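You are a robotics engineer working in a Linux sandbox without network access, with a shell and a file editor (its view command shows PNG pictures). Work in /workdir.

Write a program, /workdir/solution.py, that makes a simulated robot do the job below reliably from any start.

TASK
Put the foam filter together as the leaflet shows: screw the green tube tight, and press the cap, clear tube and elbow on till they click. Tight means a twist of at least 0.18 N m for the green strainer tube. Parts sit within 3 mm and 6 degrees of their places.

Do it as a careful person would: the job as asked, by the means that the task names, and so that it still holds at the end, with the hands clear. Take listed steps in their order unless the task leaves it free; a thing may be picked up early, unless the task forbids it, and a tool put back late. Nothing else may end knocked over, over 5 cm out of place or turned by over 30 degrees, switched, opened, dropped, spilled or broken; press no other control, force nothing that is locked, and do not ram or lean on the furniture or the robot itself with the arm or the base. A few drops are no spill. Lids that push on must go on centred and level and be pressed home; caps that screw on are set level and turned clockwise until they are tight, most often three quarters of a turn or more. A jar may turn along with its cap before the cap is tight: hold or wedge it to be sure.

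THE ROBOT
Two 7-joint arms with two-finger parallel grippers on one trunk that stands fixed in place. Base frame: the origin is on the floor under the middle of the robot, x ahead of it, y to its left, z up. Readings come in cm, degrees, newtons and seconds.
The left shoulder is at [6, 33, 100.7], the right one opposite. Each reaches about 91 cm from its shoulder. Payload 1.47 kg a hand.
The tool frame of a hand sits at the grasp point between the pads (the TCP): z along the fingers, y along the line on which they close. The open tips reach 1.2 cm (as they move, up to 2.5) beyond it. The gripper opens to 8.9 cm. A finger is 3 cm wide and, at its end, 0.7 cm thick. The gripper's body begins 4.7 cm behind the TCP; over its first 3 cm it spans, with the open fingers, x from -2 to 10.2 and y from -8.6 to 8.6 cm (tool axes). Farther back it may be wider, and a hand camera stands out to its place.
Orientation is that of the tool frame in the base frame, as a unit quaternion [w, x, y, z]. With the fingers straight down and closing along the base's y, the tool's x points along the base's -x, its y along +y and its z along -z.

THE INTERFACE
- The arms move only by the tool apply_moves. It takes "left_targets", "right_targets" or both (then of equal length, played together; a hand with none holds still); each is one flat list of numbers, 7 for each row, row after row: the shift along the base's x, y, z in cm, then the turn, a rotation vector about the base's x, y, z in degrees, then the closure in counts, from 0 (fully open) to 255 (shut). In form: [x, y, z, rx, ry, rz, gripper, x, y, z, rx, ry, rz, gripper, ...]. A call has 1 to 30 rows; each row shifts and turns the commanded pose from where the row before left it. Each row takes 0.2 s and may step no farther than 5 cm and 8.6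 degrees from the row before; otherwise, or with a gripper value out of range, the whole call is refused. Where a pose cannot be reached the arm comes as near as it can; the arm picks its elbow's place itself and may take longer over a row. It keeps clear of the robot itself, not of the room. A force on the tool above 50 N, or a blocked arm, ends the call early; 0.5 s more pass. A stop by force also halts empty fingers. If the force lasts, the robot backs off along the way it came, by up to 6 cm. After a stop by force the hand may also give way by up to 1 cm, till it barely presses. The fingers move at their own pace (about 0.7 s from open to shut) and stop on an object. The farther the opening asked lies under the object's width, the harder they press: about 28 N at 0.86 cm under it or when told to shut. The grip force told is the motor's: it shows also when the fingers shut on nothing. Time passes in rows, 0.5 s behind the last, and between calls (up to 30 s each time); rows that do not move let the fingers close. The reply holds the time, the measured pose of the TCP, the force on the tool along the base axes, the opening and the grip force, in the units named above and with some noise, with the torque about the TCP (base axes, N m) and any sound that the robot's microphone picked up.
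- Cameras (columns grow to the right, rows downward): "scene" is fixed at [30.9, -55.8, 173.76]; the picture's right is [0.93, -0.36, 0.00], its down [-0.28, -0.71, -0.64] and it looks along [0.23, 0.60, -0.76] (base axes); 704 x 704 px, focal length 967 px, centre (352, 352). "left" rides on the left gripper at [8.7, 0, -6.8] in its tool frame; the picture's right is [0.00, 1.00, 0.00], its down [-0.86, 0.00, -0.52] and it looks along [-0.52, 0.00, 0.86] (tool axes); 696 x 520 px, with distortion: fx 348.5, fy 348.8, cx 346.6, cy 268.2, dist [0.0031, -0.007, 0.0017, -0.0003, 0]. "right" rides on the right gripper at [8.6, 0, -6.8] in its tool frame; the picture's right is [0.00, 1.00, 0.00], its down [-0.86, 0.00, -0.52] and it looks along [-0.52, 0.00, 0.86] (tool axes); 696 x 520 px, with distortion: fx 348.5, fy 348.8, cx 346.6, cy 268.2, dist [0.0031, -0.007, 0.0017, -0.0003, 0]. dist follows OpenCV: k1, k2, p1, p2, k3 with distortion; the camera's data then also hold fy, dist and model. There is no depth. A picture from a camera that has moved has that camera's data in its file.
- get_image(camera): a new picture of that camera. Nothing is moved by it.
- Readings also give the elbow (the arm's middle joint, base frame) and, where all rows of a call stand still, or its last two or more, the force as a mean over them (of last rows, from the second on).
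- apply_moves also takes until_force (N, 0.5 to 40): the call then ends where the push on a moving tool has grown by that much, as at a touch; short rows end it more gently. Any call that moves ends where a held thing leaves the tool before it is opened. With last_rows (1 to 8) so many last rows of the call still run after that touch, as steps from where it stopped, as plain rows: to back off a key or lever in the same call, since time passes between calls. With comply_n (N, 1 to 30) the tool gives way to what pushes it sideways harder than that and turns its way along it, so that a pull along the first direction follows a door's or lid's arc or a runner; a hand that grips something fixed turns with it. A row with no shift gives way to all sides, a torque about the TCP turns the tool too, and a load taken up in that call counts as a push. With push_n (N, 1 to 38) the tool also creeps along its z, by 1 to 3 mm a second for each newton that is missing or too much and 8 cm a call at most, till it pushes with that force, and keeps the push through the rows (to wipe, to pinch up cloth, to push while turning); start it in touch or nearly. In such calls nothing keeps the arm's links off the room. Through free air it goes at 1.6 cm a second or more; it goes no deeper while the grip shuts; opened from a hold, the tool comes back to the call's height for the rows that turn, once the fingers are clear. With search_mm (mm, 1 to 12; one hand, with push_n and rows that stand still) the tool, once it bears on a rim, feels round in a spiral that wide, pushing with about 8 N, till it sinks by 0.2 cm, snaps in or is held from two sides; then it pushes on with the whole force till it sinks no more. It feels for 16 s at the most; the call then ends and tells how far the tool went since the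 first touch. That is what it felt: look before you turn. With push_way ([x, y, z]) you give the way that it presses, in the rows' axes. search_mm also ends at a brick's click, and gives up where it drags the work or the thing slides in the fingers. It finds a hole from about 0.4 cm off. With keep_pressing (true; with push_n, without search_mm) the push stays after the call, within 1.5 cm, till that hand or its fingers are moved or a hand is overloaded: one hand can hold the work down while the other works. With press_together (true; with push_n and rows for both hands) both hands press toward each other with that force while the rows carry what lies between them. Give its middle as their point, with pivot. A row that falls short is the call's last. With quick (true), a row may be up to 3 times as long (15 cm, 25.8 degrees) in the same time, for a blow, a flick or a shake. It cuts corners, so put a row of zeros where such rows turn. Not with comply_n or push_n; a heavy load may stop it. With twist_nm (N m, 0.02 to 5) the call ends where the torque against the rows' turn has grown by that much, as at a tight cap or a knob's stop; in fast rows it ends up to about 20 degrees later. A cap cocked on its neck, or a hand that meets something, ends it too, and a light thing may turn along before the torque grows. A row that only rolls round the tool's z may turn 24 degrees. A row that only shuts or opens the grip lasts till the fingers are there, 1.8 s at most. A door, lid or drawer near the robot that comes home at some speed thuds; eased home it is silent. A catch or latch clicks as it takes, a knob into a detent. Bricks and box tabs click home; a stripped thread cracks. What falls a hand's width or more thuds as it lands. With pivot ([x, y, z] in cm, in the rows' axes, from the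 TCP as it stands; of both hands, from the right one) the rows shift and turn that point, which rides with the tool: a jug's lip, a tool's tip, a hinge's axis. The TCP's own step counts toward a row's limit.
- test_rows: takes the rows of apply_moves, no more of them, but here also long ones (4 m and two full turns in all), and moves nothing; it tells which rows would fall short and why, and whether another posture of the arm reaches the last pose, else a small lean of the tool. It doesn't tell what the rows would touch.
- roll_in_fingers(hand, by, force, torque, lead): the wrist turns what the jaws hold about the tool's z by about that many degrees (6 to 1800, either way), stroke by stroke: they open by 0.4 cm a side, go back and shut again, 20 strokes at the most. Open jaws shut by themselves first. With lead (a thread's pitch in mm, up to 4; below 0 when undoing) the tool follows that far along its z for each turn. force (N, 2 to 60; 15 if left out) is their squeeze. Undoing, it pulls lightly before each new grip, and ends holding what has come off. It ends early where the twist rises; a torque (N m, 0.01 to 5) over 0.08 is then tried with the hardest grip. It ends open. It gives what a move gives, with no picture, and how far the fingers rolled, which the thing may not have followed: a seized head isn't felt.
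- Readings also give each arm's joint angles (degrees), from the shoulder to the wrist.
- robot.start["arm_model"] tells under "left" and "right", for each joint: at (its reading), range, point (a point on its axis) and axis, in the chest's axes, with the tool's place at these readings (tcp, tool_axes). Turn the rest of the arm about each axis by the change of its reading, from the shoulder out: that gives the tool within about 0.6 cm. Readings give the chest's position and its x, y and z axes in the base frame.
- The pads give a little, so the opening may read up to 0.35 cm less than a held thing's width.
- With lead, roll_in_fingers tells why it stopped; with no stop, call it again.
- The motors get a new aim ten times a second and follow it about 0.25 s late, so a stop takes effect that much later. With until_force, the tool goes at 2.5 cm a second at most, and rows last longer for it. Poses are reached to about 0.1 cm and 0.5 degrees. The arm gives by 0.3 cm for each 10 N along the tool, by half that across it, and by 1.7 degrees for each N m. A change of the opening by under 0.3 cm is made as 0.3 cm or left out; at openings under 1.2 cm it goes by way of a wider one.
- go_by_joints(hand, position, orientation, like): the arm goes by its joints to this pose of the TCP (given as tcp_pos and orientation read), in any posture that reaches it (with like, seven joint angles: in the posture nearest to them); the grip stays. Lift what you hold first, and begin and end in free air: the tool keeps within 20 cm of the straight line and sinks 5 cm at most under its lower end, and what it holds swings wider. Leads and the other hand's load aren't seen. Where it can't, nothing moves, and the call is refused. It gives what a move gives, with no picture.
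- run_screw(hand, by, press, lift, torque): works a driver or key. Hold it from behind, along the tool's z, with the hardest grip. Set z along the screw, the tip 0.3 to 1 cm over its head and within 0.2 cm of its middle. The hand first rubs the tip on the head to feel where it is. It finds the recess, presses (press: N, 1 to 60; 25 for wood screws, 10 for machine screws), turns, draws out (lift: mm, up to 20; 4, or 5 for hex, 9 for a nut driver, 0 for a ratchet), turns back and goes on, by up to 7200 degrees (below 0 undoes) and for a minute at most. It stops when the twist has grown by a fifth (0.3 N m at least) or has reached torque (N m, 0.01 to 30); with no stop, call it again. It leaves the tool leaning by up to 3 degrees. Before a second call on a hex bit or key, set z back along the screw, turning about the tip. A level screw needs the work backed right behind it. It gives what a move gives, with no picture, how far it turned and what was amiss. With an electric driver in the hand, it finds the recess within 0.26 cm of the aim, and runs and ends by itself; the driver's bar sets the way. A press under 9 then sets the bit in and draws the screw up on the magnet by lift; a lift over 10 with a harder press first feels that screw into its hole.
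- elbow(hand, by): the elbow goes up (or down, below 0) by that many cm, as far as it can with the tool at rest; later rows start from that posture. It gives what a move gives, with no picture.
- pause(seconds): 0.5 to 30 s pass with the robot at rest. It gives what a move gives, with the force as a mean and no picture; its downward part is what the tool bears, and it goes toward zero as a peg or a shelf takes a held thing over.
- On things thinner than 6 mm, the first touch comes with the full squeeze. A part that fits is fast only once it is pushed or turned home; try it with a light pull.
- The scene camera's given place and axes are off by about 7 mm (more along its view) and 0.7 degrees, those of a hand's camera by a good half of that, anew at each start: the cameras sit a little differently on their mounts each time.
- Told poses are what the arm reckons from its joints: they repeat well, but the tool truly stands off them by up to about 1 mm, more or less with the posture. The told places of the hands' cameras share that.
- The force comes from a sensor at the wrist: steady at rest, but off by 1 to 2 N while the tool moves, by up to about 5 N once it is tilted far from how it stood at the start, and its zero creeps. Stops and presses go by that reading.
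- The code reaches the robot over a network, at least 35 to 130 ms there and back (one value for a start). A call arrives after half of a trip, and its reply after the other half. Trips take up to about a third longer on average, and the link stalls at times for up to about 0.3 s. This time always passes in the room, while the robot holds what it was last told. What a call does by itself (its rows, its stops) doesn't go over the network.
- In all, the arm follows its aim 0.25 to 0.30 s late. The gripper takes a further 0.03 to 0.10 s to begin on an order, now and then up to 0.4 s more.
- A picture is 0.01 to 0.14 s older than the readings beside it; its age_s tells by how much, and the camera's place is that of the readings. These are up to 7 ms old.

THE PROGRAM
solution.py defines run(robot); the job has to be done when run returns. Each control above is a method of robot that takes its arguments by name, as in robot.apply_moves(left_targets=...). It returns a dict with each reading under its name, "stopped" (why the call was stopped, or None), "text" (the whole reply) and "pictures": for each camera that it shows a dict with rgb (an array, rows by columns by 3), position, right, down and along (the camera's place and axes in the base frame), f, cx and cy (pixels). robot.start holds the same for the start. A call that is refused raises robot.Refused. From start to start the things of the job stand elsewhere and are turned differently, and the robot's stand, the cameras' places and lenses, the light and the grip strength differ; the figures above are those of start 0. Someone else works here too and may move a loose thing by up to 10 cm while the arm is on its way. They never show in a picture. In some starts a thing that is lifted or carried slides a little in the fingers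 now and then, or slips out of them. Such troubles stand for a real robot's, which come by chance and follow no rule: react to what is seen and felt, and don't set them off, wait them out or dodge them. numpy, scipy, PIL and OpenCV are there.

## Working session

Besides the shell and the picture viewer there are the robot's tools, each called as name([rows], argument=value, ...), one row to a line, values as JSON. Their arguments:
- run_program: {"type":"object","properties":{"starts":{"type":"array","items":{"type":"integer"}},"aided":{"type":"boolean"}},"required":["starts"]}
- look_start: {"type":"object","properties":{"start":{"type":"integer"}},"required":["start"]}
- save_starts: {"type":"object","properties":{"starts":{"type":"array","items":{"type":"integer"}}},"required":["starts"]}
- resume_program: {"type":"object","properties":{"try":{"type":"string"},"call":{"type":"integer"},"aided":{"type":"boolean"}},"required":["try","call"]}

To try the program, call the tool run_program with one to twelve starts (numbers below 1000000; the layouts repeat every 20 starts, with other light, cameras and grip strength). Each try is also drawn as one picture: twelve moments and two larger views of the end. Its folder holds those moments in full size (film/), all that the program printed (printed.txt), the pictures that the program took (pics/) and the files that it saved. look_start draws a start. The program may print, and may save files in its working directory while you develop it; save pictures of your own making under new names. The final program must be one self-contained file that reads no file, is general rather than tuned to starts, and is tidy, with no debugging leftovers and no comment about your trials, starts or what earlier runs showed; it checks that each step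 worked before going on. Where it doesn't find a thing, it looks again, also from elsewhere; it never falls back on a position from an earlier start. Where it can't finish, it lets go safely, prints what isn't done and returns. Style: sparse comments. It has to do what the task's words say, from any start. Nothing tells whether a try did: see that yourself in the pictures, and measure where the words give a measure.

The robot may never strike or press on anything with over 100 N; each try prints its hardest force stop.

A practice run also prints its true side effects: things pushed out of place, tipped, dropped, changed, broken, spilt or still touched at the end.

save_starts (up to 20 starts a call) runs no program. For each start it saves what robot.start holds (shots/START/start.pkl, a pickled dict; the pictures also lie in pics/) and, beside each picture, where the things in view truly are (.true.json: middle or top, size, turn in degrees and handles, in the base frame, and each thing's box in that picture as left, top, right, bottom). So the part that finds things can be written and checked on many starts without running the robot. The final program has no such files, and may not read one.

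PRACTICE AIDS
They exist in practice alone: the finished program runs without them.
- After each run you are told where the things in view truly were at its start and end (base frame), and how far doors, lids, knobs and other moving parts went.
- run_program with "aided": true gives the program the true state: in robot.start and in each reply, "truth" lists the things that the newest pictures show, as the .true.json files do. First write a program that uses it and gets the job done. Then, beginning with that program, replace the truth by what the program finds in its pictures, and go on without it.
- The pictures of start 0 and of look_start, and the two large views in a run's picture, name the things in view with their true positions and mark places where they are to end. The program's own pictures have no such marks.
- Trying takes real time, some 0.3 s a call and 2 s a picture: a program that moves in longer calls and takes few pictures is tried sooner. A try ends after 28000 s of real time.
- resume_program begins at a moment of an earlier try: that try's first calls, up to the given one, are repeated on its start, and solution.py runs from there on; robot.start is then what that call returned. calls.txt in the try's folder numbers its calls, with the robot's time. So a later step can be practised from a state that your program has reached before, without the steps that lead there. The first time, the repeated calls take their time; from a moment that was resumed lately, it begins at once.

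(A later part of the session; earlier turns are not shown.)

```bash
cd /workdir && cat src/d_job.py
```

```text
# ---------------------------------------------------------------- the job

# hold: height of the grip on the part; release, seat: its underside over the bench when let go and when home.
Step = namedtuple('Step', 'name width hold squeeze carrier release seat')
STEPS = [
    Step('cartridge', 5.5, 0.4, 0.3, 'foot', 2.0, 2.0),
    Step('green tube', 2.37, 3.2, 1.0, 'foot', 5.05, 4.6),
    Step('black ring', 5.53, 0.3, 0.33, 'green tube', 5.6, 5.4),
    Step('blue ring', 5.53, 0.3, 0.33, 'green tube', 7.8, 7.6),
    Step('yellow ring', 5.53, 0.3, 0.33, 'green tube', 9.6, 9.4),
    Step('air stone', 1.44, 1.6, 0.35, 'green tube', 10.9, 8.2),
    Step('cap', 4.55, 0.3, 0.5, 'green tube', 11.2, 11.1),
    Step('clear tube', 1.79, 2.5, 0.8, 'cap', 12.6, 12.5),
    Step('elbow', 2.37, 0.3, 0.9, 'clear tube', 17.5, 17.4),
]
# Where the fingers' edges press a part home: their opening and their height on the part.
PRESSES = {'cap': (1.9, 1.4), 'clear tube': (0.8, 6.0), 'elbow': (1.8, 1.25)}
LEANS = (40, 30, 20, 10, 50)
SKEWS = np.arange(-70, 71, 10)
ON_A_TOP = (1, 1, 0.3, 0.05, 0.05, 10)
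UNCALIBRATED = (1, 1, 0.5, 0.05, 0.05, 10)
SURE, CERTAIN = 0.3, 0.44
TIGHT = 0.25


def gripping(step, place, heading, lean):
    pose = corner_at(place + step.hold * UP, heading, lean, step.width)
    return pose.shifted(-max(1 - lean / 40, 0) * pose.forward())


def resting(name, place):
    """The ways a part may stand at a place."""
    place = [*place[:2], BENCH if name == 'foot' else TRAY]
    return [Body(name, place, spin(a)) for a in ([0] if SHAPES[name].round else range(0, 360, 30))]


def skins(bodies):
    return np.vstack([np.empty((0, 3))] + [b.skin() for b in bodies])


def effort(hand, pose, gap, points):
    return hand.strain(pose) + 4 * max(1.5 - room(pose, gap, points), 0) ** 2


def easiest(hand, pose_at, gap, points, headings):
    """The least effort, and the heading that takes it."""
    return min((effort(hand, pose_at(h), gap, points), h) for h in headings)


class Job:
    def __init__(self, robot):
        self.hands = [Hand(robot, side) for side in SHOULDER]
        self.loose, self.seated, self.axis = {}, [], None
        self.spout = None

    # ------------------------------------------------------------ what is where

    def on_axis(self, height):
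        return np.array([*self.axis[:2], BENCH + height])

    def stack(self):
        if self.axis is None:
            return []
        heights = [('foot', 0)] + [(s.name, s.seat) for s in self.seated]
        return [Body(name, self.on_axis(height), spin(self.spout or 0)) for name, height in heights]

    def top(self):
        return skins(self.stack())[:, 2].max()

    def bodies(self, but=()):
        return [b for b in [*self.stack(), *self.loose.values()] if b.name not in but]

    def note(self, body):
        if body.name == 'foot':
            self.axis = body.place
        else:
            self.loose[body.name] = body

    # ------------------------------------------------------------ getting about

    def travel(self, hand, goal):
        """Moves to the goal over whatever stands in between."""
        points, start = skins(self.bodies()), hand.pose
        load = hand.load.skin() if hand.load else None

        def space(pose):
            return room(pose, max(hand.gap, hand.opening), points, load)

        needed = min(1.7, space(start), space(goal)) - 0.2
        for height in np.arange(min(start.tcp[2], goal.tcp[2]), 110, 2):
            a, b = (p.shifted(max(height - p.tcp[2], 0) * UP) for p in (start, goal))
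            if all(space(a.towards(b, share)) > needed for share in np.linspace(0, 1, 30)):
                break
        hand.glide(*[p for p, end in ((a, start), (b, goal)) if p.tcp[2] > end.tcp[2]], goal)

    def park(self, hand):
        if np.linalg.norm(hand.pose.tcp - hand.overlook().tcp) > 1:
            self.travel(hand, hand.overlook())
        if hand.twisted():
            hand.untwist()

    def use(self, hand):
        for other in self.hands:
            if other is not hand or (hand.twisted() and not hand.load):
                self.park(other)
        return hand

    def peer(self, hand, hover):
        """Pictures from a little way back and from the hover pose, where the hand stays."""
        views = []
        for pose in (hover.shifted(UP - 6.5 * hover.forward()), hover):
            self.travel(hand, pose)
            views.append(hand.view())
        return views

    def look_round(self, hand, point, sights):
        views = []
        for distance, skew, lean in sights:
            heading = hand.heading_to(point) + skew * hand.outwards
            self.travel(hand, looking_at(point, distance, heading, lean))
            views.append(hand.view())
        return views

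    def nearest_hand(self, point):
        return min(self.hands, key=lambda h: np.linalg.norm(h.shoulder - point))

    def stance(self, pose_at, gap, but=()):
        """The easiest hand, heading and lean for work at the stack."""
        points, options = skins(self.bodies(but)), []
        for hand in self.hands:
            away = 0.5 * (np.linalg.norm((hand.pose.tcp - self.axis)[:2]) > 12)
            for rank, lean in enumerate(LEANS):
                cost, heading = easiest(hand, lambda h: pose_at(h, lean), gap, points, hand.heading_to(self.axis) + SKEWS)
                options.append((cost + away + 0.2 * rank, hand, heading, lean))
        _, hand, heading, lean = min(options, key=lambda o: o[0])
        return self.use(hand), heading, lean

    # ------------------------------------------------------------ finding

    def survey(self):
        """Finds the parts from above, and corrects each camera's mount on them."""
        for hand in self.hands:
            hand.untwist()
        overviews = {hand: hand.view() for hand in self.hands}
        found = [sweep([view], resting(name, view.eye), [], view.eye + [6, 0, 0], 33, spread=UNCALIBRATED)
                 for name, shape in SHAPES.items() if shape.opaque for view in overviews.values()]
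        for body, rating in sorted(found, key=lambda f: -merit(f[1])):
            if merit(rating) > CERTAIN and all(b.name != body.name and apart(body, b) for b in self.bodies()):
                self.note(body)
        sightings = {}
        for hand in self.hands:
            near = sorted(self.bodies(), key=lambda b: np.linalg.norm(b.place - hand.shoulder))[:4]
            if not near:
                raise Trouble('no part is in sight')
            centre = np.median([b.place for b in near], axis=0)
            views = [overviews[hand], *self.look_round(self.use(hand), centre, [(27, 40, 12), (25, -40, 38)])]
            self.calibrate(hand, views)
            sightings[hand] = views
        fittings = [b.place for b in self.loose.values() if b.name in ('green tube', 'air stone', 'cap', 'elbow')]
        if fittings:
            centre = np.median(fittings, axis=0)
            body, rating = sweep(sightings[self.nearest_hand(centre)], resting('clear tube', centre), self.bodies(), centre, 14)
            if merit(rating) > SURE:
                self.note(body)
        for name in SHAPES:
            if name not in [b.name for b in self.bodies()]:
                self.seek(name)

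    def calibrate(self, hand, views):
        """Shifts and turns the camera on its mount till its views agree on where the parts are."""
        bodies = [b for b in self.bodies() if b.shape.opaque]
        marks = []
        for view in views:
            for body in bodies:
                if view.rate(body, bodies).share > 0.6 and np.linalg.norm(body.place - view.eye) < 52:
                    match, rating = best_match([view], [body], bodies, (2.2, 2.2), UNCALIBRATED)
                    if merit(rating) > SURE:
                        marks.append(view.marks(match, bodies, 2)._replace(body=body))
        seen = [b for b in bodies if any(m.body is b for m in marks)]
        for body in seen:
            body.place[2] = resting(body.name, body.place)[0].place[2]
        plays = [Play([b], (1, 1, 0.01, 0.05, 0.05, 0.01 if b.shape.round else 10)) for b in seen]
        for scale in (20, 8, 3, 1.5, 1):
            adjust(marks, plays, scale, hand.mount)
        refine(views, plays, reaches=(2, 1.5, 1.5), mount=hand.mount)
        for body in seen:
            self.note(body)

    def seek(self, name):
        """Looks for a part round its last place, then along the bench."""
        last = [b.place for b in self.bodies() if b.name == name]
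        others = self.bodies([name] if name != 'foot' else [b.name for b in self.stack()])
        known = np.array([b.place for b in self.bodies()])
        ends = known[known[:, 1].argmin()], known[known[:, 1].argmax()]
        along = [ends[0] + share * (ends[1] - ends[0]) for share in (0.1, 0.37, 0.63, 0.9)]
        for centre in [*last, *along]:
            centre = np.array([*centre[:2], TRAY])
            hand = self.use(self.nearest_hand(centre))
            views = self.look_round(hand, centre, [(30, 30, 20), (29, -30, 40)])
            body, rating = sweep(views, resting(name, centre), others, centre, 16, spread=ON_A_TOP)
            if merit(rating) > (CERTAIN if body and body.shape.opaque else SURE):
                return self.note(body)
        raise Trouble(f'the {name} is nowhere to be seen')

    def find_stack(self, views, carrier, beside=()):
        """Lays the stack, and then the part that carries the next one, on the pictures."""
        stack, others = self.stack(), [*self.loose.values(), *beside]
        play = Play(stack, (1, 1, 0.01, 0.05, 0.05, 0.01))
        play.move(np.concatenate([scan(views, stack, others, (1.5, 1.5))[1], np.zeros(3)]))
        refine(views, [play], others)
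        if merit(rate(views, stack[0], [*stack, *others])) < SURE:
            return False
        body = next(b for b in stack if b.name == carrier)
        refine(views, [Play([body], (0.05, 0.05, 0.01, 0.05, 0.05, 0.01))], [*stack, *others], (2, 1.5))
        self.axis = body.place
        return True

    def find_load(self, hand, view):
        """Sees how the part lies in the fingers."""
        seed, forward = hand.held(), hand.pose.forward()
        frame = np.column_stack([forward, np.cross(UP, forward), UP])
        body, rating = best_match([view], [seed], [], (0.6, 0.1), (0.3, 0.1, 0.01, 0.01, 0.01, 0.01), frame, frame.T[:2])
        if merit(rating) < SURE / 2:
            hand.load = None
            self.note(resting(seed.name, seed.place)[0])
            raise Trouble(f'the {seed.name} is no longer in the fingers')
        hand.hold(body)

    # ------------------------------------------------------------ picking up and putting on

    def plan(self, step):
        """The hand, headings and lean that suit both the part's place and the stack."""
        body, gap = self.loose[step.name], step.width + 1.5
        around = skins(self.bodies([step.name]))
        beside = skins(b for b in self.loose.values() if b is not body)
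        seat, options = self.on_axis(step.release), []
        for hand in self.hands:
            froms = hand.heading_to(body.place) + SKEWS if body.shape.round else [body.heading()]
            tos = hand.heading_to(seat) + SKEWS if body.shape.round or self.spout is None else [self.spout]
            for rank, lean in enumerate(LEANS):
                taking, heading = easiest(hand, lambda h: gripping(step, body.place, h, lean), gap, around, froms)
                putting, last = easiest(hand, lambda h: gripping(step, seat, h, lean), gap, beside, tos)
                options.append((taking + putting + 0.2 * rank, hand, heading, lean, last))
        return min(options, key=lambda o: o[0])[1:]

    def pick(self, step):
        for _ in range(5):
            body = self.loose[step.name]
            hand, heading, lean, _ = self.plan(step)
            self.use(hand).opening = step.width + 2.2
            rise = (body.shape.height - step.hold + 1.8) * UP
            views = self.peer(hand, gripping(step, body.place, heading, lean).shifted(rise))
            found, rating = best_match(views, resting(step.name, body.place), self.bodies(), (2, 2), ON_A_TOP)
            if merit(rating) < SURE:
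                self.seek(step.name)
                continue
            self.note(found)
            askew = 0 if found.shape.round else wrap(found.heading() - heading)
            if np.linalg.norm(found.place - body.place) > 1.2 or abs(askew) > 12:
                continue
            grasp = gripping(step, found.place, heading + askew, lean)
            hand.opening = step.width + 1.5
            hand.go(grasp.shifted(rise))
            if hand.lower(grasp.tcp[2], pace=0.5) < 0.3:
                hand.go(grasp)
                hand.grip(step.width - step.squeeze)
                if abs(hand.gap - step.width) < 0.4:
                    return self.lift(hand, found)
                hand.grip(step.width + 1.5)
            hand.go(grasp.shifted(rise))
        raise Trouble(f'the {step.name} could not be gripped')

    def lift(self, hand, body):
        del self.loose[body.name]
        if 'ring' in body.name:
            squash = np.diag([1, (hand.gap + 0.05) / (2 * body.shape.radius), 1])
            body = Body(body.name, body.place, spin(bearing(hand.pose.forward())), squash)
        hand.hold(body)
        hand.follow([hand.aim.shifted(3.2 * UP)], pace=0.8)
        self.find_load(hand, hand.view())
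        return hand

    def presenting(self, hand, heading, place):
        """The pose that holds the load upright with its underside at a place."""
        body, pose = hand.held(), hand.pose
        if body.tilt() > 2:
            pose = pose.turned(turn(body.tilt() * unit(np.cross(body.axes[:, 2], UP))), body.place)
        pose = pose.turned(spin(heading - bearing(pose.forward())), body.place)
        return pose.shifted(place - body.place)

    def put_on(self, hand, step):
        headings = hand.heading_to(self.axis) + SKEWS if hand.load.shape.round else [self.spout]
        _, heading = easiest(hand, lambda h: self.presenting(hand, h, self.on_axis(step.release)),
                             step.width + 1.5, skins(self.loose.values()), headings)

        def above(gap):
            return self.presenting(hand, heading, self.on_axis(self.top() - BENCH + gap))

        for _ in range(4):
            hover = above(1.8)
            self.travel(hand, hover.shifted(UP - 6.5 * hover.forward()))
            view = hand.view()
            self.find_load(hand, view)
            if not self.find_stack([view], step.carrier, [hand.held()]):
                self.seek('foot')
                continue
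            self.travel(hand, above(1.8))
            self.find_load(hand, hand.view())
            hand.go(above(0.8))
            hand.go(above(0.7))
            if self.thread_on(hand, step, hand.pose.tcp[2] - hand.held().place[2]):
                hand.grip(step.width + 1.3)
                hand.load = None
                self.seated.append(step)
                hand.go(hand.pose.shifted((self.top() + 1.5 - BENCH - step.release - step.hold) * UP), pace=2)
                return
            hand.go(above(1.8), pace=1)
        raise Trouble(f'the {step.name} does not go on')

    def thread_on(self, hand, step, over):
        """Lowers the load to its place; over is the TCP's height above its underside."""
        if 'ring' in step.name:
            if not hand.work_down(self.top() - 1.1 + over, 0.5):
                return False
            # The tube pushes the ring round again; a tight grip would now clamp it.
            hand.grip(step.width)
            hand.lower(BENCH + step.release - 0.2 + over, pace=0.5)
            return True
        return hand.work_down(BENCH + step.release - 0.2 + over, 0.6)

    def inspect(self, step):
        """Looks at the stack; gives the newest part as it sits there, and the pictures."""
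        top = self.top() + 1.8 - BENCH
        hand, heading, lean = self.stance(lambda h, lean: corner_at(self.on_axis(top), h, lean, WIDEST), WIDEST)
        hand.opening = WIDEST
        views = self.peer(hand, corner_at(self.on_axis(top), heading, lean, WIDEST))
        if not self.find_stack(views, step.carrier):
            raise Trouble('the foot is not where it was')
        seed = self.stack()[-1]
        body, rating = best_match(views, [seed], self.bodies(), (0.3, 0.8), (0.2, 0.2, 0.4, 3, 3, 0.01 if seed.shape.round else 10),
                                  ways=[hand.pose.forward(), UP])
        if merit(rating) < SURE / 2:
            raise Trouble(f'the {step.name} is not on the stack')
        return body, views

    # ------------------------------------------------------------ making fast

    def sweep_round(self, step, place):
        """The hand and lean with the widest easy swing round the stack, and that swing's ends."""
        points, options = skins(self.loose.values()), []
        for hand in self.hands:
            for rank, lean in enumerate(LEANS[:3]):
                headings = hand.heading_to(place) + np.arange(-50, 51, 10)
                costs = np.array([effort(hand, gripping(step, place, h, lean), step.width + 1.3, points) for h in headings])
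                for low in range(len(headings)):
                    for high in range(low + 2, len(headings)):
                        away = 0.2 * (np.linalg.norm((hand.pose.tcp - place)[:2]) > 12)
                        cost = costs[low:high + 1].max() + 20 / (high - low) + 0.2 * rank + away
                        options.append((cost, hand, lean, headings[low], headings[high]))
        _, hand, lean, low, high = min(options, key=lambda o: o[0])
        return self.use(hand), lean, low, high

    def straddle(self, hand, step, pose):
        """Brings the open fingers down on both sides of the stack."""
        hand.opening = step.width + 1.3
        self.travel(hand, pose.shifted((self.top() + 1.8 - BENCH - step.seat - step.hold) * UP))
        if hand.lower(pose.tcp[2], pace=0.5) > 0.3:
            raise Trouble(f'the fingers do not get round the {step.name}')
        hand.go(pose)

    def withdraw(self, hand, opening):
        hand.grip(opening)
        corner = hand.pose.tcp + hand.pose.tool @ finger_corner(opening)
        hand.go(hand.pose.shifted(max(self.top() + 1.8 - corner[2], 0) * UP), pace=2)

    def screw(self, step):
        """Turns the tube clockwise, stroke by stroke, bearing down so that the foot stays put."""
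        place = self.on_axis(step.seat + 0.2)
        hand, lean, low, high = self.sweep_round(step, place)

        def arc(first, last, depth):
            headings = np.linspace(first, last, int(abs(last - first) / 7.9) + 2)[1:]
            return [hand.bearing_down(gripping(step, place, h, lean), depth) for h in headings]

        def twist(again=True):
            if again:
                hand.follow([])
            return hand.moment[2] + np.cross(hand.pose.tcp - place, hand.force)[2] / 100

        def tighten(depth):
            """The second highest twist in a few small turns under a firm push."""
            hand.follow([shut, *arc(high, high, depth)], pace=0.5)
            idle = np.mean([twist() for _ in range(4)])
            twists = [0, 0]
            for heading in high - np.arange(1, 9):
                hand.follow(arc(heading, heading, depth), still=0)
                twists = sorted([*twists, twist(again=False) - idle])
                if twists[-2] > TIGHT:
                    break
            return twists[-2]

        def let_go():
            heading = high + wrap(bearing(hand.pose.forward()) - high)
            hand.follow([*arc(heading, heading, 0), wide, *arc(heading, high, 0)], still=0)
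            hand.swing_elbow()
            return high - heading

        shut, wide = step.width - step.squeeze, step.width + 1.3
        self.straddle(hand, step, gripping(step, place, high, lean))
        depth, turned, reached = 1.4, 0, 0
        while reached < TIGHT and turned < 1800 and depth < 2.9:
            if reached < TIGHT / 2:
                hand.follow([shut, *arc(high, high, 0.7)], still=0)
                ran_free = hand.follow(arc(high, low, 0.7), still=0, twist_nm=0.13)
                turned += let_go()
                if ran_free:
                    continue
            else:
                depth += 0.4
            reached = tighten(depth)
            turned += let_go()
        self.withdraw(hand, wide)
        if reached < TIGHT:
            raise Trouble('the green tube does not get tight')

    def turn_cap(self, step, angle):
        place = self.on_axis(step.release)
        hand, lean, low, high = self.sweep_round(step, place)
        strokes = int(abs(angle) / (high - low)) + 1
        first, last = (low + high) / 2 + np.array([-0.5, 0.5]) * angle / strokes
        arc = [gripping(step, place, h, lean) for h in np.linspace(first, last, int(abs(last - first) / 7.9) + 2)]
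        self.straddle(hand, step, arc[0])
        hand.follow([step.width - step.squeeze, *arc])
        for _ in range(strokes - 1):
            hand.follow([step.width + 1.3, *arc[::-1], step.width - step.squeeze, *arc])
        self.withdraw(hand, step.width + 1.3)

    def press(self, step, body):
        """Pushes the part straight down, harder and harder, till it clicks."""
        opening, height = PRESSES[step.name]
        point = self.on_axis(step.seat + height + 0.35)
        if step.name == 'elbow':
            hand, heading, lean = self.stance(lambda _, lean: corner_at(point, self.spout, lean, opening), opening, [b.name for b in self.stack()])
            pose = corner_at(point, self.spout, lean, opening)
            self.straddle(hand, step, pose)
            hand.grip(opening)
        else:
            hand, heading, lean = self.stance(lambda h, lean: corner_at(point, h, lean, opening), opening, [b.name for b in self.stack()])
            pose = corner_at(point, heading, lean, opening)
            self.travel(hand, pose.shifted(2.5 * UP))
            hand.grip(opening)
            hand.go(pose.shifted(1.3 * UP))
            hand.lower(pose.tcp[2])
        idle, hand.heard = hand.feel(), ''
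        pose, depth, push = hand.aim, 0, np.zeros(3)
        while 'snap' not in hand.heard and push[2] < 40 and depth < 5.5:
            if push[2] < 2:
                pose = pose.shifted(-0.25 * UP)
                depth += 0.01
            else:
                depth += 0.5
            pose = pose.shifted(push * [1, 1, 0] / 30 * (abs(push[:2]).max() > 1))
            if not hand.follow([hand.bearing_down(pose, depth)], still=3) or pose.tcp[2] < hand.pose.tcp[2] - 1.5:
                break
            push = hand.force - idle
        hand.follow([hand.bearing_down(hand.pose, 0.25)], pace=0.7)
        if step.name == 'elbow':
            hand.grip(step.width + 1.3)
        hand.follow([hand.pose.shifted(0.3 * UP)])
        self.withdraw(hand, hand.opening)
        return 'snap' in hand.heard

    # ------------------------------------------------------------ the steps

    def fit(self, step):
        self.put_on(self.pick(step), step)
        body, views = self.inspect(step)
        if step.name == 'green tube':
            self.screw(step)
            self.inspect(step)
        if step.name == 'cap':
            wanted = self.plan(STEPS[-1])[-1]
            for _ in range(2):
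                angle = wrap(wanted - nipple_bearing(views, body))
                if abs(angle) < 10:
                    break
                self.turn_cap(step, angle)
                body, views = self.inspect(step)
        if step.name in PRESSES:
            for _ in range(3):
                clicked = self.press(step, body)
                body, views = self.inspect(step)
                if clicked:
                    break
            else:
                raise Trouble(f'the {step.name} does not click')
        if step.name == 'cap':
            self.spout = nipple_bearing(views, body)


def run(robot):
    job = Job(robot)
    try:
        job.survey()
        for step in STEPS:
            job.fit(step)
        print('The filter is put together.')
    except Trouble as trouble:
        print('Not done:', trouble)
    for hand in job.hands:
        job.park(hand)
```

```bash
cd /workdir && cat dev/hooks.py && cat dev/mock.py && cat dev/off.py && ls runs | tail -30
```

```text
# ================= dev hooks
import pickle, time, traceback
np.set_printoptions(precision=2, suppress=True, linewidth=220)
_N = {'weighted filter foot':'foot','ceramic bead cartridge':'cartridge','coarse black foam ring':'black ring','medium blue foam ring':'blue ring','fine yellow foam ring':'yellow ring','blue air stone':'air stone','green strainer tube':'green tube','black filter cap':'cap','clear lift tube':'clear tube','black outlet elbow':'elbow'}
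class _D: log = None; n = 0; calls = 0; clock = 0; T = {}; fresh = set(); state = {}; depth = 0; job = None; tag = ''
def L(*a):
    if _D.log is None: _D.log = open('log.txt', 'w')
    print('%5.0f c%d' % (_D.clock, _D.calls), ' ' * _D.depth, *a, file=_D.log, flush=True)
def _true(k):
    t = _D.T[k]; p = np.array([*t['centre'][:2], t['foot_top_z'][0]])
    return p - (spin(t['yaw']) @ [0.7, 0, 0] if k == 'elbow' else 0)
def _fmt(x):
    if isinstance(x, Body):
        s = f'<{x.name} {x.place} t{x.tilt():.1f}' + ('' if x.shape.round else f' h{x.heading():.0f}')
        if x.name in _D.T: s += f' ERR{"" if x.name in _D.fresh else "?"} {x.place - _true(x.name)} T{_D.T[x.name]["tilt"]}' + (f' H{_D.T[x.name]["yaw"]}' if x.name in ('cap', 'elbow') else '')
        return s + '>'
    if isinstance(x, Rating): return 'R%s' % np.array(x)
    if isinstance(x, Step): return x.name
    if isinstance(x, Hand): return x.side
    if isinstance(x, View): return 'v%d' % x.n
    if isinstance(x, Pose): return f'P{x.tcp}'
    if isinstance(x, (list, tuple)): return '(' + ' '.join(_fmt(y) for y in x) + ')'
    if isinstance(x, (float, np.floating)): return '%.2f' % x
    if callable(x): return ''
    return str(x)
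class _Robot:
    def __init__(s, r): s.r = r; s.start = r.start; s.Refused = r.Refused; _D.state = r.start; _D.clock = r.start.get('clock', 0)
    def __getattr__(s, k):
        def call(**kw):
            o = getattr(s.r, k)(**kw); _D.calls += 1
            if 'clock' in o: _D.clock = o['clock']; _D.state = o
            if k == 'get_image':
                _D.n += 1; _D.fresh = set()
                for t in o.get('truth', []):
                    if t['name'] in _N:
                        n = _N[t['name']]; old = _D.T.get(n); _D.T[n] = t; _D.fresh.add(n)
                        if old and _D.job and (n in _D.job.loose or n == 'foot') and np.linalg.norm(np.subtract(old['centre'], t['centre'])) > 0.25: L('!! MOVED', n, old['centre'], t['centre'], t['foot_top_z'], 'tilt', t['tilt'], 'yaw', old['yaw'], t['yaw'])
                for h in _D.job.hands:
                    if h.load and h.load.name in _D.fresh:
                        t = _D.T[h.load.name]; rel = h.pose.tool.T @ (np.array(t['centre']) - h.pose.tcp)
                        old = getattr(_D, 'rel', None)
                        if old and old[0] == h.load.name and (np.linalg.norm(rel - old[1]) > 0.22 or abs(t['tilt'] - old[2]) > 2): L('!! SLID', h.load.name, 'tool', rel - old[1], 'world', h.pose.tool @ (rel - old[1]), 'tilt', old[2], t['tilt'], 'gap', h.gap, h.squeeze)
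                        _D.rel = (h.load.name, rel, t['tilt'])
                d = dict(o); d['state'] = {a: b for a, b in _D.state.items() if a not in ('pictures', 'truth', 'text', 'arm_model')}
                if _D.job: d['mounts'] = {h.side: h.mount.copy() for h in _D.job.hands}
                pic = dict(d['pictures'][kw['camera']]); pic['png'] = cv2.imencode('.png', pic.pop('rgb'))[1]; d['pictures'] = {kw['camera']: pic}
                pickle.dump(d, open(f'snap_{_D.n:03d}_{kw["camera"]}_{_D.tag}.pkl', 'wb'))
            else:
                for l in o.get('text', '').split('\n'):
                    if not l.startswith(('left_', 'right_', 'clock', 'chest')) and 'joints allow' not in l: L('TEXT', l[:170])
                if _D.tag in ('press', 'screw', 'lower') and k == 'apply_moves':
                    h = 'left' if 'left_targets' in kw else 'right'
                    L('  .', o[h + '_tcp_pos'], 'F', o.get(h + '_mean force', o[h + '_contact_force']), 'Mz', o[h + '_moment'][2], 'gap', o[h + '_finger_gap'], o[h + '_finger_force'])
            return o
        return call
def _trace(owner, name, args=True, before=False, after=None):
    f = owner[name] if isinstance(owner, dict) else getattr(owner, name)
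    def g(*a, **kw):
        shown = _fmt(a[0 if isinstance(owner, dict) else 1:]) if args else ''
        if before: L(name, shown)
        tag, _D.tag = _D.tag, (name if before or name == 'lower' else _D.tag); _D.depth += 1; t = time.process_time()
        try: r = f(*a, **kw)
        except Trouble as e: L('TROUBLE in', name, e); raise
        finally: _D.depth -= 1; _D.tag = tag
        t = time.process_time() - t
        if not before or r is not None or after: L(name, '' if before else shown, '->', _fmt(r), after(a) if after else '', '%.1fs' % t if t > 1 else '')
        return r
    if isinstance(owner, dict): owner[name] = g
    else: setattr(owner, name, g)
_view = Hand.view
def _v(s):
    v = _view(s); v.n = _D.n; return v
Hand.view = _v
_lift = Job.lift
def _l(s, h, b):
    t = _D.T.get(b.name)
    if t: _D.rel = (b.name, h.pose.tool.T @ (np.array(t['centre']) - h.pose.tcp), t['tilt'])
    return _lift(s, h, b)
Job.lift = _l
_init = Job.__init__
def _i(s, r): _init(s, r); _D.job = s
Job.__init__ = _i
for _n in ('fit', 'survey', 'pick', 'put_on', 'inspect', 'screw', 'press', 'turn_cap', 'seek', 'recover'):
    if hasattr(Job, _n): _trace(Job, _n, before=True)
for _n in ('plan', 'stance', 'sweep_round'): _trace(Job, _n, args=False)
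_trace(Job, 'calibrate', after=lambda a: str(a[1].mount))
_trace(Job, 'find_stack', args=False, after=lambda a: _fmt([b for b in a[0].stack() if b.name == a[2]]))
_trace(Hand, 'lower'); _trace(Hand, 'work_down'); _trace(Hand, 'untwist', after=lambda a: str(a[0].joints))
_trace(Hand, 'grip', after=lambda a: f'gap {a[0].gap} {a[0].squeeze} J{a[0].joints.round()}')
_bm = best_match
def best_match(views, *a, **kw):
    r = _bm(views, *a, **kw)
    if _D.tag != 'survey' or len(views) > 1 or kw.get('keep'): L('match', _fmt(views), _fmt(r))
    return r
_trace(globals(), 'nipple_bearing', args=False)
_run = run
def run(robot):
    try: _run(_Robot(robot))
    except Exception: L(traceback.format_exc()); raise
    finally: L('END', {k: (t['centre'], t['foot_top_z'][0], t['tilt'], t['yaw']) for k, t in _D.T.items()})
# kinematic mock with stubbed vision and a min-norm IK: catches python errors, shows plans and postures
import sys,glob,json,pickle,os
os.environ['OMP_NUM_THREADS']='1'; os.environ['OPENBLAS_NUM_THREADS']='1'
sys.path.insert(0,'/workdir/dev'); import ik as K
src=''.join(open(f).read() for f in sorted(glob.glob('/workdir/src/[a-z]_*.py')))
for e in filter(None,os.environ.get('SUB','').split(';;')):
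    a,b=e.split('=>'); assert a in src,a; src=src.replace(a,b)
exec(src)
N={'weighted filter foot':'foot','ceramic bead cartridge':'cartridge','coarse black foam ring':'black ring','medium blue foam ring':'blue ring','fine yellow foam ring':'yellow ring','blue air stone':'air stone','green strainer tube':'green tube','black filter cap':'cap','clear lift tube':'clear tube','black outlet elbow':'elbow'}
def where():
    f=sys._getframe(2)
    while f.f_code.co_name in('follow','go','glide','travel','lower','work_down'): f=f.f_back
    return f.f_code.co_name
class Fake:
    class Refused(Exception): pass
    def __init__(s,n):
        s.start=pickle.load(open(f'/workdir/shots/{n}/start.pkl','rb')); s.o={k:v for k,v in s.start.items() if k not in('pictures','arm_model')}; s.o['text']=''; s.rows=0; s.calls=0; s.pics=0; s.turn=0; s.n=0
        s.jump=(0,); s.lim=(999,); s.sv=(9,); s.resets=0; s.elb=200; s.wide=0; s.short=0; s.elbows=0
        for h in SHOULDER: s.set(h,np.array(s.o[h+'_joint angles']))
    def set(s,h,q):
        p,R,_,pt=K.fk(h,q); s.o[h+'_joint angles']=q; s.o[h+'_tcp_pos']=p; s.o[h+'_orientation']=np.roll(Rotation.from_matrix(R).as_quat(),1); s.o[h+'_elbow']=pt[3]
    def apply_moves(s,left_targets=None,right_targets=None,**kw):
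        h='left' if left_targets else 'right'; rows=np.reshape(left_targets or right_targets,(-1,7)); s.rows+=len(rows); s.calls+=1
        assert len(rows)<=30 and np.linalg.norm(rows[:,:3],axis=1).max()<=5 and np.linalg.norm(rows[:,3:6],axis=1).max()<=8.6
        q=s.o[h+'_joint angles']; p,R,_,_=K.fk(h,q); short=False
        for r in rows:
            if not r[:6].any(): continue
            q0=q; n=1+int(max(np.linalg.norm(r[:3])/2,np.linalg.norm(r[3:6])/4))
            for _ in range(n): p=p+r[:3]/n; R=turn(r[3:6]/n)@R; q=K.ik(h,q,p,R)
            w=(cur[0].name[:5],where(),h[0],*q.round().astype(int).tolist())
            m=np.minimum(q-K.RANGE[:,0],K.RANGE[:,1]-q); err=np.linalg.norm(K.fk(h,q)[0]-p)
            s.jump=max(s.jump,(int(abs(q-q0).max()+100*(err>.3)),*w)); s.lim=min(s.lim,(int(m.min()),*w))
            if os.environ.get('FAIL') and (abs(q-q0).max()>45 or m.min()<0 or err>.3): q=q0; short=True; s.short+=1; break
            e=K.fk(h,q)[3][3]; s.elb=min(s.elb,e[2]); s.wide=max(s.wide,abs(e[1]))
        s.set(h,q); s.sv=min(s.sv,(round(float(K.sv(h,q)),2),))
        g=8.9*(1-rows[-1,6]/255); s.o[h+'_finger_gap']=max(g,cur[0].width-.1); s.o['stopped']=None; s.o[h+'_moment']=[0,0,0]
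        if 'twist_nm' in kw:
            s.turn-=rows[:,5].sum()
            if s.turn>1220: s.o['stopped']='twist'
        if s.turn>1220 and -2.5<rows[0,5]<-.5: s.o[h+'_moment']=[0,0,.3]
        s.o[h+'_contact_force']=[0,0,0]
        s.n+=1; s.o['text']=('heard: snap' if s.n%5==0 else '')+('\nout of reach' if short else '')
        return dict(s.o)
    def go_by_joints(s,hand,position,orientation,like):
        R=Rotation.from_quat(np.roll(orientation,-1)).as_matrix(); q=K.ik(hand,like,np.array(position),R,it=100)
        for _ in range(30):
            v=np.linalg.svd(K.fk(hand,q)[2])[2][-1]; q=K.ik(hand,q+.5*v*(v@(like-q)),np.array(position),R)
        s.set(hand,q); s.resets+=1; s.home=q; s.rows+=15; s.o['text']=''; return dict(s.o)
    def elbow(s,hand,by):
        q=s.o[hand+'_joint angles']; p,R,_,pt=K.fk(hand,q); goal=pt[3][2]+by; s.elbows+=1; s.rows+=8
        for _ in range(200):
            z=K.fk(hand,q)[3][3][2]; v=np.linalg.svd(K.fk(hand,q)[2])[2][-1]
            if (goal-z)*by<=0: break
            dz=K.fk(hand,q+.1*v)[3][3][2]-z; q2=K.ik(hand,q+2*v*np.sign(dz*by),p,R)
            if (K.fk(hand,q2)[3][3][2]-z)*by<=0 or (q2<K.RANGE[:,0]).any() or (q2>K.RANGE[:,1]).any(): break
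            q=q2
        s.set(hand,q); s.o['text']=''; return dict(s.o)
    def test_rows(s,**kw): return {}
good=Rating(1,1,1); cur=[STEPS[0]]
def best_match(views,seeds,*a,**k): return (T[seeds[0].name] if len(seeds)>3 else seeds[0]).moved(),good
def sweep(views,poses,*a,**k): return T[poses[0].name].moved(),good
def scan(*a,**k): return 1,np.zeros(3)
def refine(*a,**k): pass
def rate(*a,**k): return good
nb=[0]
def nipple_bearing(v,c):
    return nb[0]
def V(s):
    s.robot.pics+=1; v=type('V',(),{})(); v.eye=s.pose.tcp; return v
Hand.view=V; Job.calibrate=lambda *a:None
def wrapm(name,f):
    g=getattr(Job,name)
    def w(s,*a,**k): r=g(s,*a,**k); f(s,a,r); return r
    setattr(Job,name,w)
out=[]
_fit=Job.fit
def fit(s,step): cur[0]=step; out.append('| '+step.name[:5]); _fit(s,step)
Job.fit=fit
wrapm('plan',lambda s,a,r:out.append('%s%d/%d/%d'%(r[0].side[0],r[1],r[2],r[3])))
wrapm('sweep_round',lambda s,a,r:out.append('S%s%d:%d..%d'%(r[0].side[0],*r[1:])))
wrapm('press',lambda s,a,r:out.append('P'))
wrapm('stance',lambda s,a,r:out.append('%s%d'%(r[0].side[0],r[2])) if cur[0].name in PRESSES else 0)
wrapm('turn_cap',lambda s,a,r:nb.__setitem__(0,nb[0]+a[1]))
said=[]
print=lambda *a:said.append(' '.join(map(str,a)))
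def one(n):
    global T
    T={}; rng=np.random.default_rng(n)
    for f in glob.glob(f'/workdir/shots/{n%20}/pics/*.true.json'):
        for t in json.load(open(f))['things']:
            if t['name'] in N: k=N[t['name']]; T[k]=Body(k,np.array([*t['centre'][:2],t['foot_top_z'][0]])-(k=='elbow')*np.array([.7,0,0]),spin(t['yaw']*(k=='elbow')))
    if n>=20: d=np.r_[rng.uniform(-3,3,2),0]; T={k:b.moved(d) for k,b in T.items()}
    out.clear(); said.clear(); nb[0]=rng.uniform(-180,180); r=Fake(n%20); run(r)
    return n,r.jump,r.lim,r.sv[0],r.resets+r.elbows/1000,r.short,round(r.elb),round(r.wide),int(r.rows*.2+r.calls*.7),r.pics,r.home.round().astype(int).tolist(),' '.join(out),' '.join(said)
if __name__=='__main__':
    import multiprocessing as mp, builtins
    ns=list(map(int,sys.argv[1:])) or list(range(20)); R=mp.Pool().map(one,ns,1); v=os.environ.get('V','')
    for r in R:
        if v or r[1][0]>35 or r[2][0]<8 or 'put together' not in r[-1]: builtins.print(*r[:10 if v!='2' else 13],r[-1] if 'put together' not in r[-1] else '')
    builtins.print('home',R[0][10],'jumps',sorted(r[1][0] for r in R)[::-1][:10],'lims',sorted(r[2][0] for r in R)[:10],'sv',sorted(r[3] for r in R)[:6],'resets',np.mean([r[4] for r in R]),'elbow z',min(r[6] for r in R),'y',max(r[7] for r in R),'time',np.mean([r[8] for r in R]))
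import sys,glob,pickle,time,numpy as np,cv2
exec(''.join(open(f).read() for f in sorted(glob.glob('/workdir/src/[a-z]_*.py'))))
NAMES={'weighted filter foot':'foot','ceramic bead cartridge':'cartridge','coarse black foam ring':'black ring','medium blue foam ring':'blue ring','fine yellow foam ring':'yellow ring','blue air stone':'air stone','green strainer tube':'green tube','black filter cap':'cap','clear lift tube':'clear tube','black outlet elbow':'elbow'}
np.set_printoptions(precision=2,suppress=True,linewidth=200)
def tbody(t):
    k=NAMES[t['name']]; y=t['yaw'] if k in('elbow','cap') else 0
    p=np.array([*t['centre'][:2],t['foot_top_z'][0]])
    if k=='elbow': p-=spin(y)@[0.7,0,0]
    return Body(k,p,spin(y))
def load(f,mounts=None):
    o=pickle.load(open(f,'rb')); cam,P=list(o['pictures'].items())[0]; st=o['state']
    if 'png' in P: P['rgb']=cv2.imdecode(P['png'],1)
    if mounts is None: mounts=o.get('mounts')
    q=st[cam+'_orientation']
    v=View(P,np.zeros(6) if mounts is None else mounts[cam],np.array(st[cam+'_tcp_pos']),Rotation.from_quat([*q[1:],q[0]]).as_matrix(),st[cam+'_finger_gap'])
    v.cam=cam; v.f=f; v.rgb=P['rgb']; v.st=st; v.tcp=np.array(st[cam+'_tcp_pos']); v.tool=Rotation.from_quat([*q[1:],q[0]]).as_matrix(); v.gap=st[cam+'_finger_gap']
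    v.truth={NAMES[t['name']]:tbody(t) for t in o.get('truth',[]) if t['name'] in NAMES}; v.raw=o.get('truth',[])
    return v
def tile(v,bodies,others=(),n=400,text='',gam=.7,pad=10):
    U=np.vstack([v.outline(b,[*bodies,*others])[1] for b in bodies]); c=(U.max(0)+U.min(0))/2; h=(U.max(0)-U.min(0)).max()/2+pad; sc=n/2/h
    M=np.array([[sc,0,n/2-sc*c[0]],[0,sc,n/2-sc*c[1]]])
    t=cv2.warpAffine(v.rgb,M,(n,n),flags=cv2.INTER_CUBIC); t=(255*(t/255.)**gam).astype('uint8')
    fr=cv2.warpAffine(v.free,M,(n,n))>.5; e=cv2.Canny(fr.astype('uint8')*255,50,100)>0; t[e]=(0,255,255)
    for u in U: cv2.circle(t,tuple(np.round((u-c)*sc+n/2).astype(int)),1,(255,0,0),-1)
    cv2.putText(t,text,(2,14),0,.45,(255,0,255)); return t
def sheet(tiles,cols=4,out='/tmp/m.png'):
    tiles=list(tiles)
    while len(tiles)%cols: tiles.append(np.zeros_like(tiles[0]))
    cv2.imwrite(out,np.vstack([np.hstack(tiles[i:i+cols]) for i in range(0,len(tiles),cols)])[...,::-1])
def calib_truth(views,mount,names=None):
    """bundle adjustment, seeded from the truth"""
    B={}
    for v in views:
        for k,b in v.truth.items():
            if k not in('clear tube',) and (names is None or k in names): B.setdefault(k,b.moved())
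    marks=[]
    for v in views:
        for k,b in B.items():
            others=list(B.values())
            if v.rate(b,others).share<.6 or np.linalg.norm(b.place-v.eye)>52: continue
            f,r=best_match([v],[b],others,(1.6,1.6),(1,1,.5,.05,.05,10))
            if merit(r)>.4: marks.append(v.marks(f,others,2)._replace(body=b))
    plays=[Play([b],(1,1,.01,.05,.05,10 if not b.shape.round else .01)) for b in B.values()]
    for s in (20,8,3,1.5,1): adjust(marks,plays,s,mount)
    refine(views,plays,reaches=(2,1.5,1.5),mount=mount)
    return B

def snap(run,n,mounts=None): return load(glob.glob(f'/workdir/runs/{run}/snap_{n:03d}*')[0],mounts)
007_start13
008_start13
009_start13
010_start1
010_start11
010_start14
010_start16
010_start2
010_start9
011_start0
011_start13
011_start14
012_start21
012_start22
012_start23
012_start25
012_start27
012_start29
012_start31
012_start32
012_start34
012_start36
013_start0
013_start1
013_start11
013_start2
013_start3
013_start4
013_start7
013_start9
```

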